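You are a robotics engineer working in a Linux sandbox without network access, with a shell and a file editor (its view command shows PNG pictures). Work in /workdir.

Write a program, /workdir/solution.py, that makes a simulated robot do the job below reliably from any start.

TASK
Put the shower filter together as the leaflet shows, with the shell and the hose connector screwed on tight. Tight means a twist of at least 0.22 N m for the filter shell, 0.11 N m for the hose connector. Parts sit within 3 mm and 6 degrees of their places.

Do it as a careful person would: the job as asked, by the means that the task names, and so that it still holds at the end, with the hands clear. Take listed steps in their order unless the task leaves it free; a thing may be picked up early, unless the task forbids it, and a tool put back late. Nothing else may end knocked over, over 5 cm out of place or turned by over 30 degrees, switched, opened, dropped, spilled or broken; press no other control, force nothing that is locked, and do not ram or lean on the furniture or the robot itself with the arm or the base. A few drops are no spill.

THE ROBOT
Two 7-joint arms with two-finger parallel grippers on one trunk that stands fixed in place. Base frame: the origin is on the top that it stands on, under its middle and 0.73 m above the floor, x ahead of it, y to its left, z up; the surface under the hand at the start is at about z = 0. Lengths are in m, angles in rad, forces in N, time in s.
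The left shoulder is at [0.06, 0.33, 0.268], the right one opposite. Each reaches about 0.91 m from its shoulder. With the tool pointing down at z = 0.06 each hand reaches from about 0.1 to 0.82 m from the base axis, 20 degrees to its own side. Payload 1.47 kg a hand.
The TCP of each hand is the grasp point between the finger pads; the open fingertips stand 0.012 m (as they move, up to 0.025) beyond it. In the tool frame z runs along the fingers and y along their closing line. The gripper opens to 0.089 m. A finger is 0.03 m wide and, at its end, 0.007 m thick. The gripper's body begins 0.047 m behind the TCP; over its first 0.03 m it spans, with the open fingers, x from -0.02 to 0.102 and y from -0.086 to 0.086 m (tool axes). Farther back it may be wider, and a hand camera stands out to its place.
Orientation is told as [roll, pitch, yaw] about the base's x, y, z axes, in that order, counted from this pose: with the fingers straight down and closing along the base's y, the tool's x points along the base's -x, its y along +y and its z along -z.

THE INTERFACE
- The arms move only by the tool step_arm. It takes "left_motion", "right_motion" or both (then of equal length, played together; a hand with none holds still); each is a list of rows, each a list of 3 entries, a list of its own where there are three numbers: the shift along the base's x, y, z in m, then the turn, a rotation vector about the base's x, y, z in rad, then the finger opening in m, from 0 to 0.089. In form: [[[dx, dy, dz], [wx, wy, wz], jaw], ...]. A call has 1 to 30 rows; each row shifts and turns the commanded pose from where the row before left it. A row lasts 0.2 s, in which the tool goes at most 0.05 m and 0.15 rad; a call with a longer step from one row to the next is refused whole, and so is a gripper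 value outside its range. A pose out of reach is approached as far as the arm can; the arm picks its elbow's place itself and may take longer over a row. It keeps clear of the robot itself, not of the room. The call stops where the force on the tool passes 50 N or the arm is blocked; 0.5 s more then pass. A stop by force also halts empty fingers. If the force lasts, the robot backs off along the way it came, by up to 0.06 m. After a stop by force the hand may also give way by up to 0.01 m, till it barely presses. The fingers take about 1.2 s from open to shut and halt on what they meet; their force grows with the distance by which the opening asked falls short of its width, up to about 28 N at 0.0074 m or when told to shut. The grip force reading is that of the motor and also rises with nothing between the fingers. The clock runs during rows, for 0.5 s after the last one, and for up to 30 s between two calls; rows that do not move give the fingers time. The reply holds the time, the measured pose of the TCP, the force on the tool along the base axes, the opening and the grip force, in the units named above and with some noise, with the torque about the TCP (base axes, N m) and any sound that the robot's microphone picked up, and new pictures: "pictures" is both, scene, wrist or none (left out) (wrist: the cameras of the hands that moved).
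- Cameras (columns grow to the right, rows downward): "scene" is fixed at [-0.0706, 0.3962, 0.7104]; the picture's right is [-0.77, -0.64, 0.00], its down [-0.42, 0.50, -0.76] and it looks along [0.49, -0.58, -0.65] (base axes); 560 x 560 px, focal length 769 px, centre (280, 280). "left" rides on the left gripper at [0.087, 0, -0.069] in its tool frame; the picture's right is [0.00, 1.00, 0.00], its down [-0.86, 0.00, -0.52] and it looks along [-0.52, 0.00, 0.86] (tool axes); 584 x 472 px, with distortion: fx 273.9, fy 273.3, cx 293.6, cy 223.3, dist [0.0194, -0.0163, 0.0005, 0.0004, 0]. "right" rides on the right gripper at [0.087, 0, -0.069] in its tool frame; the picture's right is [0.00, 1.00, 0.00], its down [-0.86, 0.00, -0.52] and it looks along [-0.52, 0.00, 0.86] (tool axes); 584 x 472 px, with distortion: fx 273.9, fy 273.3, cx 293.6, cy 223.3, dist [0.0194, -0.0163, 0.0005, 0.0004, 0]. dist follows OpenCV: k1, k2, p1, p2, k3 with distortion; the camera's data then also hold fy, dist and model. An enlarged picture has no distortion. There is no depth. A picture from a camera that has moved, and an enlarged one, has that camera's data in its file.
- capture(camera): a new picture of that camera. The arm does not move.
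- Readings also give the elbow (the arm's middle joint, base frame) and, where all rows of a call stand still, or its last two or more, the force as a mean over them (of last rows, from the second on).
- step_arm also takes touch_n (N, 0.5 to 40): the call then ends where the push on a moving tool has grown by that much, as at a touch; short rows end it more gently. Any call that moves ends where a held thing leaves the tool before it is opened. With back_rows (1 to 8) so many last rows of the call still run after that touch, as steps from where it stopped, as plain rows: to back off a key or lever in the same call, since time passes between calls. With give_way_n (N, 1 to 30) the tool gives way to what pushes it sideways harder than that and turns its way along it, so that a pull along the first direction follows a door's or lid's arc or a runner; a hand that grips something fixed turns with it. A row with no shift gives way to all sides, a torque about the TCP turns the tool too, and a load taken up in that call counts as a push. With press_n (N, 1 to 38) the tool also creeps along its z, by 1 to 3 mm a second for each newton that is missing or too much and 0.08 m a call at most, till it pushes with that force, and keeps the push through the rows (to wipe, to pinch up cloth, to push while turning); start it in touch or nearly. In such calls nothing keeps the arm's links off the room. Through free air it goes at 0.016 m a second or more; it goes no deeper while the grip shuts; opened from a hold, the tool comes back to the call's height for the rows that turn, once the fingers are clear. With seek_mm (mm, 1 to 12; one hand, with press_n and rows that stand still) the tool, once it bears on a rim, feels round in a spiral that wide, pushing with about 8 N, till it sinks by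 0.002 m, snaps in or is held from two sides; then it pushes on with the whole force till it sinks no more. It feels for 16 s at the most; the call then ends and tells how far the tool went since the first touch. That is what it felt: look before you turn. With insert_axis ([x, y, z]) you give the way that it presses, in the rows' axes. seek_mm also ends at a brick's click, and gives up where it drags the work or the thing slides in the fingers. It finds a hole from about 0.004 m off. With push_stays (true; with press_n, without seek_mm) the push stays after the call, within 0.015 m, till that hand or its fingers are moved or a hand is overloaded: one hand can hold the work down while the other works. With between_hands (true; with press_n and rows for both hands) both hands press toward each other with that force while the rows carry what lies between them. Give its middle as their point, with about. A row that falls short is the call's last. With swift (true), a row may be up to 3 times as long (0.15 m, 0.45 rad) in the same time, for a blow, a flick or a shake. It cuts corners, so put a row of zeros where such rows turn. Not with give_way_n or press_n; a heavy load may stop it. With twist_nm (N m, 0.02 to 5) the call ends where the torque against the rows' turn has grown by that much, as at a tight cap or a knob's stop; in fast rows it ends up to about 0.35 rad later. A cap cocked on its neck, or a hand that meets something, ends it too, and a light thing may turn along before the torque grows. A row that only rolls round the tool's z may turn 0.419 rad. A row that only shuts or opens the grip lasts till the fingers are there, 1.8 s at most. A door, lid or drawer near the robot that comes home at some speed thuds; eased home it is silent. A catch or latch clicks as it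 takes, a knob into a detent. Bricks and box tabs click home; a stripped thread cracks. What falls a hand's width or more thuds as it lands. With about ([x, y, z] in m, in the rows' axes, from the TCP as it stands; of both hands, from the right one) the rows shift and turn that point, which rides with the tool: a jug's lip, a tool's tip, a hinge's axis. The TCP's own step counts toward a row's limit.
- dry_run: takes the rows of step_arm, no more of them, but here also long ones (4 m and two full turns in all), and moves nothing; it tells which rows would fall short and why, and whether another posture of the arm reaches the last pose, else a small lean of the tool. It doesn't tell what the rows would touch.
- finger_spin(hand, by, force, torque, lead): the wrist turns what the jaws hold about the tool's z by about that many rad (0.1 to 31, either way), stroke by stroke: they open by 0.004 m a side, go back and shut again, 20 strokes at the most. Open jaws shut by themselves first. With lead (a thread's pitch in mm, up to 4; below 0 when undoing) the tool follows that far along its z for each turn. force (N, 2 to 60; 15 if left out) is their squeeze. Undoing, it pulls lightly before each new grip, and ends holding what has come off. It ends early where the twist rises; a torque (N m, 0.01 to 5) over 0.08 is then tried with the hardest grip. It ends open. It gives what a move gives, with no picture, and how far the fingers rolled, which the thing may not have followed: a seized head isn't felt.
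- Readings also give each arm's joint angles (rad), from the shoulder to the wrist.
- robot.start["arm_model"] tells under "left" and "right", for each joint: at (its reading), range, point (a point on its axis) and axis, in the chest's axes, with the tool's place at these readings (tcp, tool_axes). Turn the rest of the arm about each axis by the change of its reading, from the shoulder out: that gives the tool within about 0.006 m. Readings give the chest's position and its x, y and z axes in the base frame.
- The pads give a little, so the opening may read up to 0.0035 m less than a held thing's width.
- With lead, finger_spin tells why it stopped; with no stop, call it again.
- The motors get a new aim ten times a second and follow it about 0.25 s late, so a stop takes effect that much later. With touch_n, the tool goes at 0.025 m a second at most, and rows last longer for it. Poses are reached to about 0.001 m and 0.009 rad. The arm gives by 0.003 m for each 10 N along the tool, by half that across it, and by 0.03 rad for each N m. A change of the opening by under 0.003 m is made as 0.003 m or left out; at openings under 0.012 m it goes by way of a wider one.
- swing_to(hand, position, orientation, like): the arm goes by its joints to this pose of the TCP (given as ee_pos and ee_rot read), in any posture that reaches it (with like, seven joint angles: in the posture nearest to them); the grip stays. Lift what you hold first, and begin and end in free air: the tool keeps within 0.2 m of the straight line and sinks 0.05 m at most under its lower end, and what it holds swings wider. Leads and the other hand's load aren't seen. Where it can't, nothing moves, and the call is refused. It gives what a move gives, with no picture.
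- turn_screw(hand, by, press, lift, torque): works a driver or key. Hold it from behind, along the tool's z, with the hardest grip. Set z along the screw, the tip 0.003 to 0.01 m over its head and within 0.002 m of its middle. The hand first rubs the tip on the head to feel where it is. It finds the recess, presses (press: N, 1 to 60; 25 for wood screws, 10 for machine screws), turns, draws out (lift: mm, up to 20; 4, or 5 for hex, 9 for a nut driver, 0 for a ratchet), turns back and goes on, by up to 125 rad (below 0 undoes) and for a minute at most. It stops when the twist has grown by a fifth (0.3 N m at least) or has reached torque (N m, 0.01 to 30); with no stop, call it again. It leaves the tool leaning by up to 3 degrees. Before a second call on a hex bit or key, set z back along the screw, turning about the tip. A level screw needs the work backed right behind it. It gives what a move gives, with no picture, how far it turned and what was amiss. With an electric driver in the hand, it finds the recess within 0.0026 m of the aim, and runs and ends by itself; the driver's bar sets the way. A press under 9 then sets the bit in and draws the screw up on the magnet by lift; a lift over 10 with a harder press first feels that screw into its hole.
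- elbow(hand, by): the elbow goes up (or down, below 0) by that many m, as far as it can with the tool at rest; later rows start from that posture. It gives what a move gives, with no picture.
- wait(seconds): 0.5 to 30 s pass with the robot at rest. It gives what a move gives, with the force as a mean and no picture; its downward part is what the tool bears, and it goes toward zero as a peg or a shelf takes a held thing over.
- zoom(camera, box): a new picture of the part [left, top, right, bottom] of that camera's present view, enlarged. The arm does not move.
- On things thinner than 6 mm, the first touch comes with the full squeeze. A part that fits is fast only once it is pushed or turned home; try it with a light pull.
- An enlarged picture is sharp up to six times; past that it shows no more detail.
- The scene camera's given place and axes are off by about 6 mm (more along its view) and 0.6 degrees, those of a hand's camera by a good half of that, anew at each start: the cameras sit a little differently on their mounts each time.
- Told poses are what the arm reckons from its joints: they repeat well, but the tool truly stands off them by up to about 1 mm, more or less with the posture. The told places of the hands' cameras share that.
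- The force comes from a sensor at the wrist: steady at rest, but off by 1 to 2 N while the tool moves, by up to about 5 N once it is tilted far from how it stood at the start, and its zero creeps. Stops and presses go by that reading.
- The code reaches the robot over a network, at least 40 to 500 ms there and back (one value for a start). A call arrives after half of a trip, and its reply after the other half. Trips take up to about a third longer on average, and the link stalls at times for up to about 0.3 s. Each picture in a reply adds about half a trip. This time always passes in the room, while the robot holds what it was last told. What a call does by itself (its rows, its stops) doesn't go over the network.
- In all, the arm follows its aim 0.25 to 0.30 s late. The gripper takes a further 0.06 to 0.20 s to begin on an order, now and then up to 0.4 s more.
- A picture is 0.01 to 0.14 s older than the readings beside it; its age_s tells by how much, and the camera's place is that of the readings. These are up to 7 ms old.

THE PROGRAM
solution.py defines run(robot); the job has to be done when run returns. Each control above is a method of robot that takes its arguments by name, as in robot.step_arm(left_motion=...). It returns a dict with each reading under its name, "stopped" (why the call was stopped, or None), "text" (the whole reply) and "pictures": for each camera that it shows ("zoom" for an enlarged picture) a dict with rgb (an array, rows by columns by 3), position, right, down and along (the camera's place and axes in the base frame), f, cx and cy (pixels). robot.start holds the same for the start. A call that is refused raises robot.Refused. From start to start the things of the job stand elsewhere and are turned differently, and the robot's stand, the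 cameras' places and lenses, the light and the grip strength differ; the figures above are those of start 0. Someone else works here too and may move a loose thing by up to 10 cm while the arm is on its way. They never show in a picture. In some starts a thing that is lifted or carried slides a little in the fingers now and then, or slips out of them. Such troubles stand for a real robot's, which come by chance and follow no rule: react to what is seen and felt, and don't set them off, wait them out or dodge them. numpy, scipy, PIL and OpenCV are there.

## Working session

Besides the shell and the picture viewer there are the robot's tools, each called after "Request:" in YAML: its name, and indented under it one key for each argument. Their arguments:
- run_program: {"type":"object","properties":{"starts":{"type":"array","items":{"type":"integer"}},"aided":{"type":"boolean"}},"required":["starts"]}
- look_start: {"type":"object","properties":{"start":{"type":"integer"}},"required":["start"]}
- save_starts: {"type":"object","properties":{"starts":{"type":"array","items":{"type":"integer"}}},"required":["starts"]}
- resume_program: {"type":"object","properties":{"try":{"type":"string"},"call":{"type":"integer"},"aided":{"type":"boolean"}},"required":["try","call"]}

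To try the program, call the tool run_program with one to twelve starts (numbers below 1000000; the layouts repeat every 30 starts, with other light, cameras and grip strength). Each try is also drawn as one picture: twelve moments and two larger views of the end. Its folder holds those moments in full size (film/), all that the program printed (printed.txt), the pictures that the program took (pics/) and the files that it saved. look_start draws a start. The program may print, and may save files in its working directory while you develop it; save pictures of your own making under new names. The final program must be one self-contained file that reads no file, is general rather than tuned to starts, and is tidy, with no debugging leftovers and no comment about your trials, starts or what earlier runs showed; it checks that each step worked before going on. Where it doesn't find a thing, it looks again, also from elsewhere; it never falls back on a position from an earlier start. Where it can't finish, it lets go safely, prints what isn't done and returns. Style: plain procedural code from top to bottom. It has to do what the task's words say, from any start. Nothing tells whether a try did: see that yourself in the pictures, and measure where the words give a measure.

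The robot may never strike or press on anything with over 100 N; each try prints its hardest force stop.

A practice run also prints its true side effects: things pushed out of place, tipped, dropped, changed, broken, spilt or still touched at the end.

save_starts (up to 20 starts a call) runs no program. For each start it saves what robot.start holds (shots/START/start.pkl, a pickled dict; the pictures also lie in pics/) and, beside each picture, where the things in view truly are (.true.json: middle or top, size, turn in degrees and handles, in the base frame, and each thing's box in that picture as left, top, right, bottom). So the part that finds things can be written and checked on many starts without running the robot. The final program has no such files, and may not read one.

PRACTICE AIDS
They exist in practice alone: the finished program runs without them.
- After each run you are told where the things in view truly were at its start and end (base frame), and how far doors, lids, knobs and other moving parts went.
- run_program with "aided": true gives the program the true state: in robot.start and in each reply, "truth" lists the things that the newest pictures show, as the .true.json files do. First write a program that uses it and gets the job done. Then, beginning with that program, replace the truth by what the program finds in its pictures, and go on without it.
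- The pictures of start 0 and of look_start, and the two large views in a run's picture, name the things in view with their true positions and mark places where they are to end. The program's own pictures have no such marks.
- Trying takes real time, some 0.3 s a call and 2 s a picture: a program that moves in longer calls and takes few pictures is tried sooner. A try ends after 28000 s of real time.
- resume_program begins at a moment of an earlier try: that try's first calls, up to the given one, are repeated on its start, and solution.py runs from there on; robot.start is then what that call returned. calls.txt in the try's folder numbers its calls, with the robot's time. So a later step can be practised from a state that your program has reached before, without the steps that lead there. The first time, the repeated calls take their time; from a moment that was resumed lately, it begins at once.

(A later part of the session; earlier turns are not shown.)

View /tmp/c315.png

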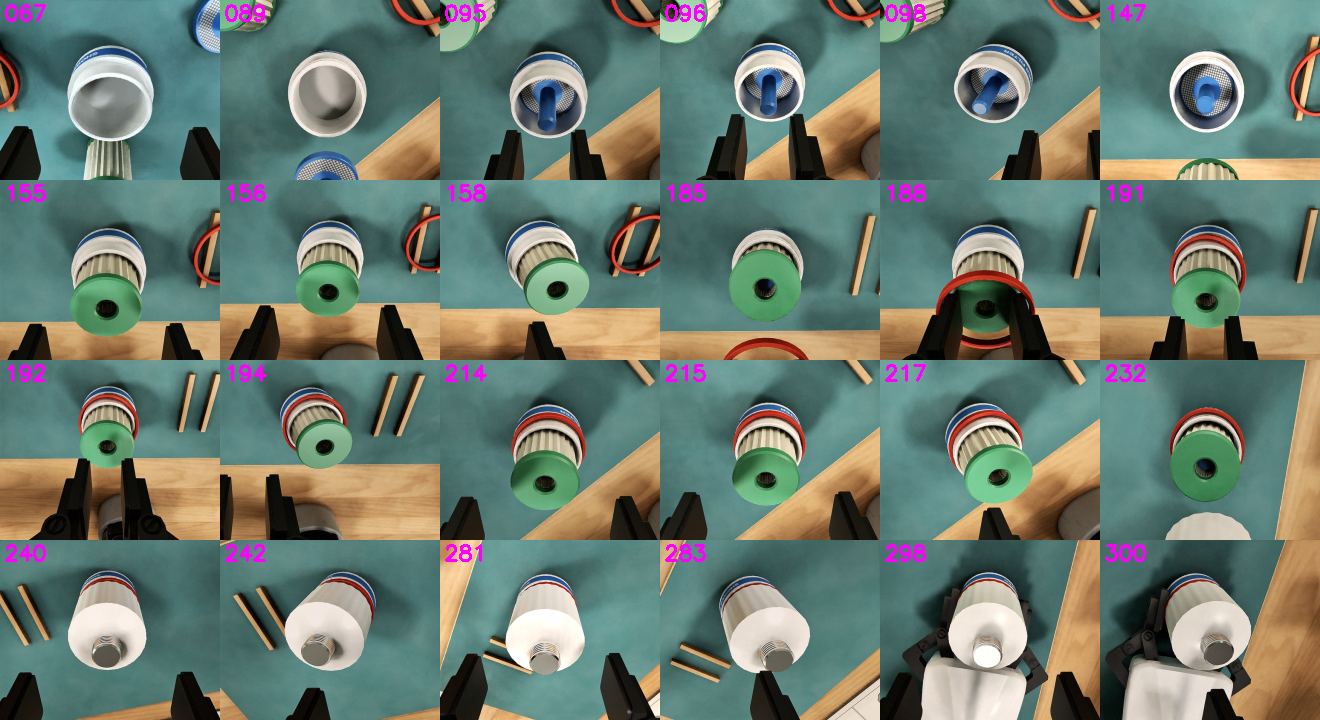

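Request:
run_program:
  starts: [320,321,322,323,324,325,326,327,328,329]

```text
start 320: the program ran to its end; ended at 758 s after 359 calls; force stops 0; side effects: none; picture: runs/066_start320/film.png
truly, at the start (base frame, m): filter cup middle [0.319, -0.098, 0.038], turned 89.0 degrees; strainer middle [0.192, 0.103, 0.035], turned 159.0 degrees; pleated cartridge middle [0.351, 0.128, 0.039], turned 103.0 degrees; sealing ring middle [0.236, -0.199, 0.02], turned -90.0 degrees; filter shell middle [0.378, -0.003, 0.045], turned 24.0 degrees; hose connector middle [0.412, 0.122, 0.028], turned -69.0 degrees; shower filter leaflet middle [0.589, -0.057, 0.133], turned -90.0 degrees; teal work board middle [0.291, -0.074, 0.009], turned -90.0 degrees
truly, at the end (base frame, m): filter cup middle [0.322, -0.096, 0.038], turned 90.0 degrees; strainer middle [0.322, -0.095, 0.059], turned 155.0 degrees; pleated cartridge middle [0.323, -0.095, 0.071], turned 105.0 degrees; sealing ring middle [0.322, -0.096, 0.053], turned -89.0 degrees; filter shell middle [0.322, -0.096, 0.09], turned -25.0 degrees; hose connector middle [0.322, -0.096, 0.13], turned -25.0 degrees; face cloth middle [0.462, 0.493, 0.018], its own corners [[0.52, 0.495, 0.003], [0.496, 0.391, 0.018], [0.442, 0.371, 0.029], [0.519, 0.609, 0.003]], 29% lying open
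Trying again: the fingers did not close on the strainer.
The shell is tightened with 0.40 N m.
The connector is tightened with 0.25 N m.
The filter is put together.

start 321: the program ran to its end; ended at 788 s after 350 calls; force stops 0; side effects: none; picture: runs/066_start321/film.png
truly, at the start (base frame, m): filter cup middle [0.367, 0.138, 0.038], turned 109.0 degrees; strainer middle [0.196, 0.068, 0.035], turned 148.0 degrees; pleated cartridge middle [0.359, 0.026, 0.039], turned 163.0 degrees; sealing ring middle [0.271, -0.236, 0.02], turned -86.0 degrees; filter shell middle [0.39, -0.121, 0.045], turned -64.0 degrees; hose connector middle [0.42, -0.038, 0.028], turned -174.0 degrees; teal work board middle [0.317, -0.107, 0.009], turned -86.0 degrees; shower filter leaflet middle [0.604, -0.15, 0.133], turned -90.0 degrees; face cloth middle [0.462, 0.393, 0.018], its own corners [[0.519, 0.395, 0.003], [0.496, 0.291, 0.018], [0.442, 0.271, 0.029], [0.519, 0.509, 0.003]], 29% lying open
truly, at the end (base frame, m): filter cup middle [0.267, -0.1, 0.038], turned -4.0 degrees; strainer middle [0.267, -0.1, 0.059], turned 52.0 degrees; pleated cartridge middle [0.267, -0.099, 0.071], turned 62.0 degrees; sealing ring middle [0.267, -0.1, 0.053], turned 177.0 degrees; filter shell middle [0.267, -0.1, 0.09], turned -119.0 degrees; hose connector middle [0.267, -0.1, 0.13], turned -176.0 degrees; face cloth middle [0.462, 0.393, 0.018], its own corners [[0.519, 0.395, 0.003], [0.496, 0.291, 0.018], [0.442, 0.271, 0.029], [0.519, 0.509, 0.003]], 29% lying open
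Trying again: the fingers did not close on the strainer.
The shell is tightened with 0.48 N m.
The connector is tightened with 0.24 N m.
The filter is put together.

start 322: the program ran to its end; ended at 703 s after 347 calls; force stops 0; side effects: none; picture: runs/066_start322/film.png
truly, at the start (base frame, m): filter cup middle [0.405, -0.271, 0.038], turned -97.0 degrees; strainer middle [0.203, 0.012, 0.035], turned 118.0 degrees; pleated cartridge middle [0.361, -0.065, 0.039], turned -162.0 degrees; sealing ring middle [0.268, -0.158, 0.02], turned -92.0 degrees; filter shell middle [0.421, -0.185, 0.045], turned -175.0 degrees; hose connector middle [0.442, 0.038, 0.028], turned 28.0 degrees; teal work board middle [0.326, -0.035, 0.009], turned -92.0 degrees; shower filter leaflet middle [0.589, 0.082, 0.133], turned -90.0 degrees
truly, at the end (base frame, m): filter cup middle [0.322, 0.037, 0.038], turned 133.0 degrees; pleated cartridge middle [0.323, 0.037, 0.071], turned 67.0 degrees; sealing ring middle [0.322, 0.037, 0.053], turned 133.0 degrees; filter shell middle [0.322, 0.037, 0.09], turned 95.0 degrees; hose connector middle [0.322, 0.037, 0.13], turned 136.0 degrees; face cloth middle [0.462, 0.543, 0.018], its own corners [[0.519, 0.545, 0.003], [0.496, 0.442, 0.018], [0.442, 0.421, 0.029], [0.519, 0.66, 0.003]], 29% lying open
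The shell is tightened with 0.41 N m.
The connector is tightened with 0.23 N m.
The filter is put together.

start 323: the program ran to its end; ended at 1349 s after 658 calls; force stops 0; side effects: none; picture: runs/066_start323/film.png
truly, at the start (base frame, m): filter cup middle [0.227, -0.098, 0.038], turned -132.0 degrees; strainer middle [0.226, 0.087, 0.035], turned 104.0 degrees; pleated cartridge middle [0.4, 0.115, 0.039], turned -95.0 degrees; sealing ring middle [0.215, -0.225, 0.02], turned -90.0 degrees; filter shell middle [0.385, -0.01, 0.045], turned -25.0 degrees; hose connector middle [0.398, -0.303, 0.028], turned 13.0 degrees; shower filter leaflet middle [0.544, -0.098, 0.133], turned -90.0 degrees; teal work board middle [0.27, -0.1, 0.009], turned -90.0 degrees; face cloth middle [0.412, 0.443, 0.018], its own corners [[0.469, 0.445, 0.003], [0.446, 0.341, 0.018], [0.392, 0.321, 0.029], [0.469, 0.559, 0.003]], 29% lying open
truly, at the end (base frame, m): filter cup middle [0.226, 0.038, 0.038], turned 7.0 degrees; strainer middle [0.225, 0.038, 0.059], turned -121.0 degrees; pleated cartridge middle [0.226, 0.038, 0.071], turned 26.0 degrees; sealing ring middle [0.226, 0.037, 0.053], turned 51.0 degrees; filter shell middle [0.226, 0.038, 0.09], turned 108.0 degrees; hose connector middle [0.226, 0.038, 0.13], turned 137.0 degrees; face cloth middle [0.412, 0.443, 0.018], its own corners [[0.469, 0.445, 0.003], [0.446, 0.341, 0.018], [0.392, 0.321, 0.029], [0.469, 0.559, 0.003]], 29% lying open
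Trying again: the right arm was stopped on its way (stopped (right hand): the held thing left the tool; the commanded pose is now the measured one).
Trying again: the cartridge did not come up with the hand.
The shell is tightened with 0.38 N m.
Trying again: the right arm was stopped on its way (stopped (right hand): the held thing left the tool; the commanded pose is now the measured one).
Trying again: the right arm was stopped on its way (stopped (right hand): the held thing left the tool; the commanded pose is now the measured one).
Trying again: the left arm was stopped on its way (stopped (left hand): the held thing left the tool; the commanded pose is now the measured one).
Trying again: the connector is not to be seen.
The connector is tightened with 0.24 N m.
The filter is put together.

start 324: the program ran to its end; ended at 786 s after 380 calls; force stops 0; side effects: none; picture: runs/066_start324/film.png
truly, at the start (base frame, m): filter cup middle [0.295, -0.088, 0.038], turned 167.0 degrees; strainer middle [0.114, -0.034, 0.031], turned 43.0 degrees; pleated cartridge middle [0.334, 0.052, 0.039], turned -168.0 degrees; sealing ring middle [0.215, -0.175, 0.02], turned -90.0 degrees; filter shell middle [0.34, -0.22, 0.045], turned 144.0 degrees; hose connector middle [0.365, -0.07, 0.028], turned -74.0 degrees; shower filter leaflet middle [0.533, -0.074, 0.133], turned -91.0 degrees; teal work board middle [0.27, -0.05, 0.009], turned -90.0 degrees
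truly, at the end (base frame, m): filter cup middle [0.226, -0.006, 0.038], turned 13.0 degrees; pleated cartridge middle [0.225, -0.006, 0.071], turned 53.0 degrees; sealing ring middle [0.226, -0.007, 0.053], turned 127.0 degrees; filter shell middle [0.226, -0.006, 0.09], turned 85.0 degrees; hose connector middle [0.226, -0.006, 0.13], turned -114.0 degrees; face cloth middle [0.412, 0.493, 0.018], its own corners [[0.47, 0.495, 0.003], [0.446, 0.391, 0.018], [0.392, 0.371, 0.029], [0.469, 0.609, 0.003]], 29% lying open
The shell is tightened with 0.49 N m.
The connector is tightened with 0.36 N m.
The filter is put together.

start 325: the program ran to its end; ended at 880 s after 364 calls; force stops 0; side effects: none; picture: runs/066_start325/film.png
truly, at the start (base frame, m): filter cup middle [0.252, -0.088, 0.038], turned -179.0 degrees; strainer middle [0.181, -0.006, 0.035], turned 65.0 degrees; pleated cartridge middle [0.387, 0.118, 0.039], turned -146.0 degrees; sealing ring middle [0.209, -0.166, 0.02], turned -92.0 degrees; filter shell middle [0.333, -0.255, 0.045], turned 35.0 degrees; hose connector middle [0.376, -0.049, 0.028], turned 127.0 degrees; shower filter leaflet middle [0.54, -0.002, 0.133], turned -90.0 degrees; teal work board middle [0.269, -0.043, 0.009], turned -92.0 degrees
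truly, at the end (base frame, m): filter cup middle [0.264, -0.083, 0.038], turned 113.0 degrees; pleated cartridge middle [0.263, -0.084, 0.071], turned 145.0 degrees; sealing ring middle [0.264, -0.083, 0.053], turned -160.0 degrees; filter shell middle [0.264, -0.083, 0.09], turned -83.0 degrees; hose connector middle [0.264, -0.083, 0.13], turned 178.0 degrees; face cloth middle [0.412, 0.493, 0.018], its own corners [[0.47, 0.495, 0.003], [0.446, 0.391, 0.018], [0.392, 0.371, 0.029], [0.469, 0.609, 0.003]], 29% lying open
Trying again: the cartridge is not where it was seen.
The shell is tightened with 0.41 N m.
The connector is tightened with 0.24 N m.
The filter is put together.

start 326: the program ran to its end; ended at 784 s after 326 calls; force stops 0; side effects: none; picture: runs/066_start326/film.png
truly, at the start (base frame, m): filter cup middle [0.344, -0.433, 0.028], turned -37.0 degrees; strainer middle [0.194, 0.01, 0.035], turned -62.0 degrees; pleated cartridge middle [0.381, 0.036, 0.039], turned -23.0 degrees; sealing ring middle [0.273, -0.286, 0.02], turned -90.0 degrees; filter shell middle [0.43, -0.108, 0.045], turned 112.0 degrees; hose connector middle [0.448, -0.197, 0.028], turned 66.0 degrees; teal work board middle [0.328, -0.161, 0.009], turned -90.0 degrees; shower filter leaflet middle [0.59, -0.053, 0.133], turned -88.0 degrees
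truly, at the end (base frame, m): filter cup middle [0.275, -0.14, 0.038], turned 93.0 degrees; strainer middle [0.274, -0.139, 0.059], turned 54.0 degrees; pleated cartridge middle [0.274, -0.139, 0.071], turned 93.0 degrees; sealing ring middle [0.275, -0.14, 0.053], turned 25.0 degrees; filter shell middle [0.275, -0.14, 0.09], turned -137.0 degrees; hose connector middle [0.275, -0.14, 0.13], turned -51.0 degrees; face cloth middle [0.462, 0.393, 0.018], its own corners [[0.519, 0.395, 0.003], [0.496, 0.292, 0.018], [0.442, 0.271, 0.029], [0.519, 0.51, 0.003]], 29% lying open
The shell is tightened with 0.50 N m.
The connector is tightened with 0.26 N m.
The filter is put together.

start 327: the program ran to its end; ended at 750 s after 363 calls; force stops 0; side effects: none; picture: runs/066_start327/film.png
truly, at the start (base frame, m): filter cup middle [0.3, 0.016, 0.038], turned -88.0 degrees; strainer middle [0.196, 0.062, 0.035], turned 61.0 degrees; pleated cartridge middle [0.408, 0.022, 0.039], turned -49.0 degrees; sealing ring middle [0.249, -0.11, 0.02], turned -88.0 degrees; filter shell middle [0.398, -0.141, 0.045], turned -85.0 degrees; hose connector middle [0.359, 0.105, 0.028], turned 156.0 degrees; shower filter leaflet middle [0.584, 0.106, 0.133], turned -86.0 degrees; teal work board middle [0.3, 0.016, 0.009], turned -88.0 degrees
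truly, at the end (base frame, m): filter cup middle [0.257, -0.003, 0.038], turned 109.0 degrees; strainer middle [0.258, -0.003, 0.059], turned -100.0 degrees; pleated cartridge middle [0.258, -0.003, 0.071], turned 150.0 degrees; sealing ring middle [0.257, -0.003, 0.053], turned 111.0 degrees; filter shell middle [0.257, -0.003, 0.09], turned 152.0 degrees; hose connector middle [0.257, -0.003, 0.13], turned -79.0 degrees; face cloth middle [0.462, 0.543, 0.018], its own corners [[0.519, 0.545, 0.003], [0.496, 0.442, 0.018], [0.442, 0.421, 0.029], [0.519, 0.66, 0.003]], 29% lying open
Trying again: the cup is not where it was seen.
The shell is tightened with 0.39 N m.
The connector is tightened with 0.27 N m.
The filter is put together.

start 328: the program ran to its end; ended at 853 s after 403 calls; force stops 0; side effects: none; picture: runs/066_start328/film.png
truly, at the start (base frame, m): filter cup middle [0.291, 0.138, 0.038], turned -100.0 degrees; strainer middle [0.201, 0.17, 0.035], turned 105.0 degrees; pleated cartridge middle [0.409, 0.176, 0.039], turned -35.0 degrees; sealing ring middle [0.266, -0.123, 0.02], turned -91.0 degrees; filter shell middle [0.413, -0.216, 0.045], turned 111.0 degrees; hose connector middle [0.352, -0.14, 0.028], turned -157.0 degrees; shower filter leaflet middle [0.581, -0.015, 0.133], turned -90.0 degrees; teal work board middle [0.323, 0.001, 0.009], turned -91.0 degrees; face cloth middle [0.462, 0.543, 0.018], its own corners [[0.52, 0.545, 0.003], [0.496, 0.441, 0.018], [0.442, 0.421, 0.029], [0.519, 0.659, 0.003]], 29% lying open
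truly, at the end (base frame, m): filter cup middle [0.277, 0.005, 0.038], turned -12.0 degrees; pleated cartridge middle [0.277, 0.006, 0.071], turned 39.0 degrees; sealing ring middle [0.278, 0.004, 0.053], turned -18.0 degrees; filter shell middle [0.277, 0.005, 0.09], turned 179.0 degrees; hose connector middle [0.277, 0.005, 0.13], turned -17.0 degrees; face cloth middle [0.462, 0.543, 0.018], its own corners [[0.52, 0.545, 0.003], [0.496, 0.441, 0.018], [0.442, 0.421, 0.029], [0.519, 0.659, 0.003]], 29% lying open
Trying again: the fingers did not close on the cartridge.
The shell is tightened with 0.46 N m.
The connector is tightened with 0.24 N m.
The filter is put together.

start 329: the program ran to its end; ended at 849 s after 447 calls; force stops 0; side effects: none; picture: runs/066_start329/film.png
truly, at the start (base frame, m): filter cup middle [0.425, -0.174, 0.038], turned -86.0 degrees; strainer middle [0.235, 0.066, 0.035], turned 10.0 degrees; pleated cartridge middle [0.408, 0.135, 0.039], turned 112.0 degrees; sealing ring middle [0.266, -0.07, 0.02], turned -89.0 degrees; filter shell middle [0.392, -0.075, 0.045], turned -104.0 degrees; hose connector middle [0.403, 0.0, 0.028], turned -163.0 degrees; shower filter leaflet middle [0.594, 0.087, 0.133], turned -88.0 degrees; teal work board middle [0.319, 0.056, 0.009], turned -89.0 degrees
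truly, at the end (base frame, m): filter cup middle [0.321, 0.025, 0.038], turned 12.0 degrees; pleated cartridge middle [0.322, 0.024, 0.071], turned -150.0 degrees; sealing ring middle [0.321, 0.025, 0.053], turned 10.0 degrees; filter shell middle [0.321, 0.025, 0.09], turned -28.0 degrees; hose connector middle [0.321, 0.025, 0.13], turned 111.0 degrees; face cloth middle [0.462, 0.593, 0.018], its own corners [[0.52, 0.595, 0.003], [0.496, 0.491, 0.018], [0.442, 0.471, 0.029], [0.519, 0.709, 0.003]], 29% lying open
Trying again: the right arm was stopped on its way (stopped (right hand): the held thing left the tool; the commanded pose is now the measured one).
The shell is tightened with 0.42 N m.
Trying again: the right arm was stopped on its way (stopped (right hand): the held thing left the tool; the commanded pose is now the measured one).
The connector is tightened with 0.27 N m.
The filter is put together.
```

```bash
cd /workdir && md5sum solution.py runs/066_start329/solution.py runs/064_start300/solution.py; grep -n -i -E "open\(|truth|pickle|trial|debug|imwrite|start [0-9]" solution.py; R="runs/06[456]_start3*/printed.txt"; echo slips: $(grep -l -E "left the tool|did not come up" $R | wc -l) tries, $(cat $R | grep -c "left the tool") left tool, $(cat $R | grep -c "did not come up") not up; echo missed/moved: $(grep -l -E "did not close|not where" $R | wc -l); echo touch: $(grep -l "met something" $R); echo retried: $(grep -l Trying $R | wc -l); for n in shell connector; do cat $R | grep "$n is tightened" | awk '{print $6}' | sort -n | sed -n '1p;$p' | xargs echo $n; done; cat $R | grep -c "put together"
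```

```text
65ef30ffdf0dbefd392c52a30d9f949c  solution.py
65ef30ffdf0dbefd392c52a30d9f949c  runs/066_start329/solution.py
65ef30ffdf0dbefd392c52a30d9f949c  runs/064_start300/solution.py
slips: 6 tries, 10 left tool, 5 not up
missed/moved: 9
touch: runs/065_start310/printed.txt
retried: 15
shell 0.38 0.56
connector 0.22 0.36
30
```

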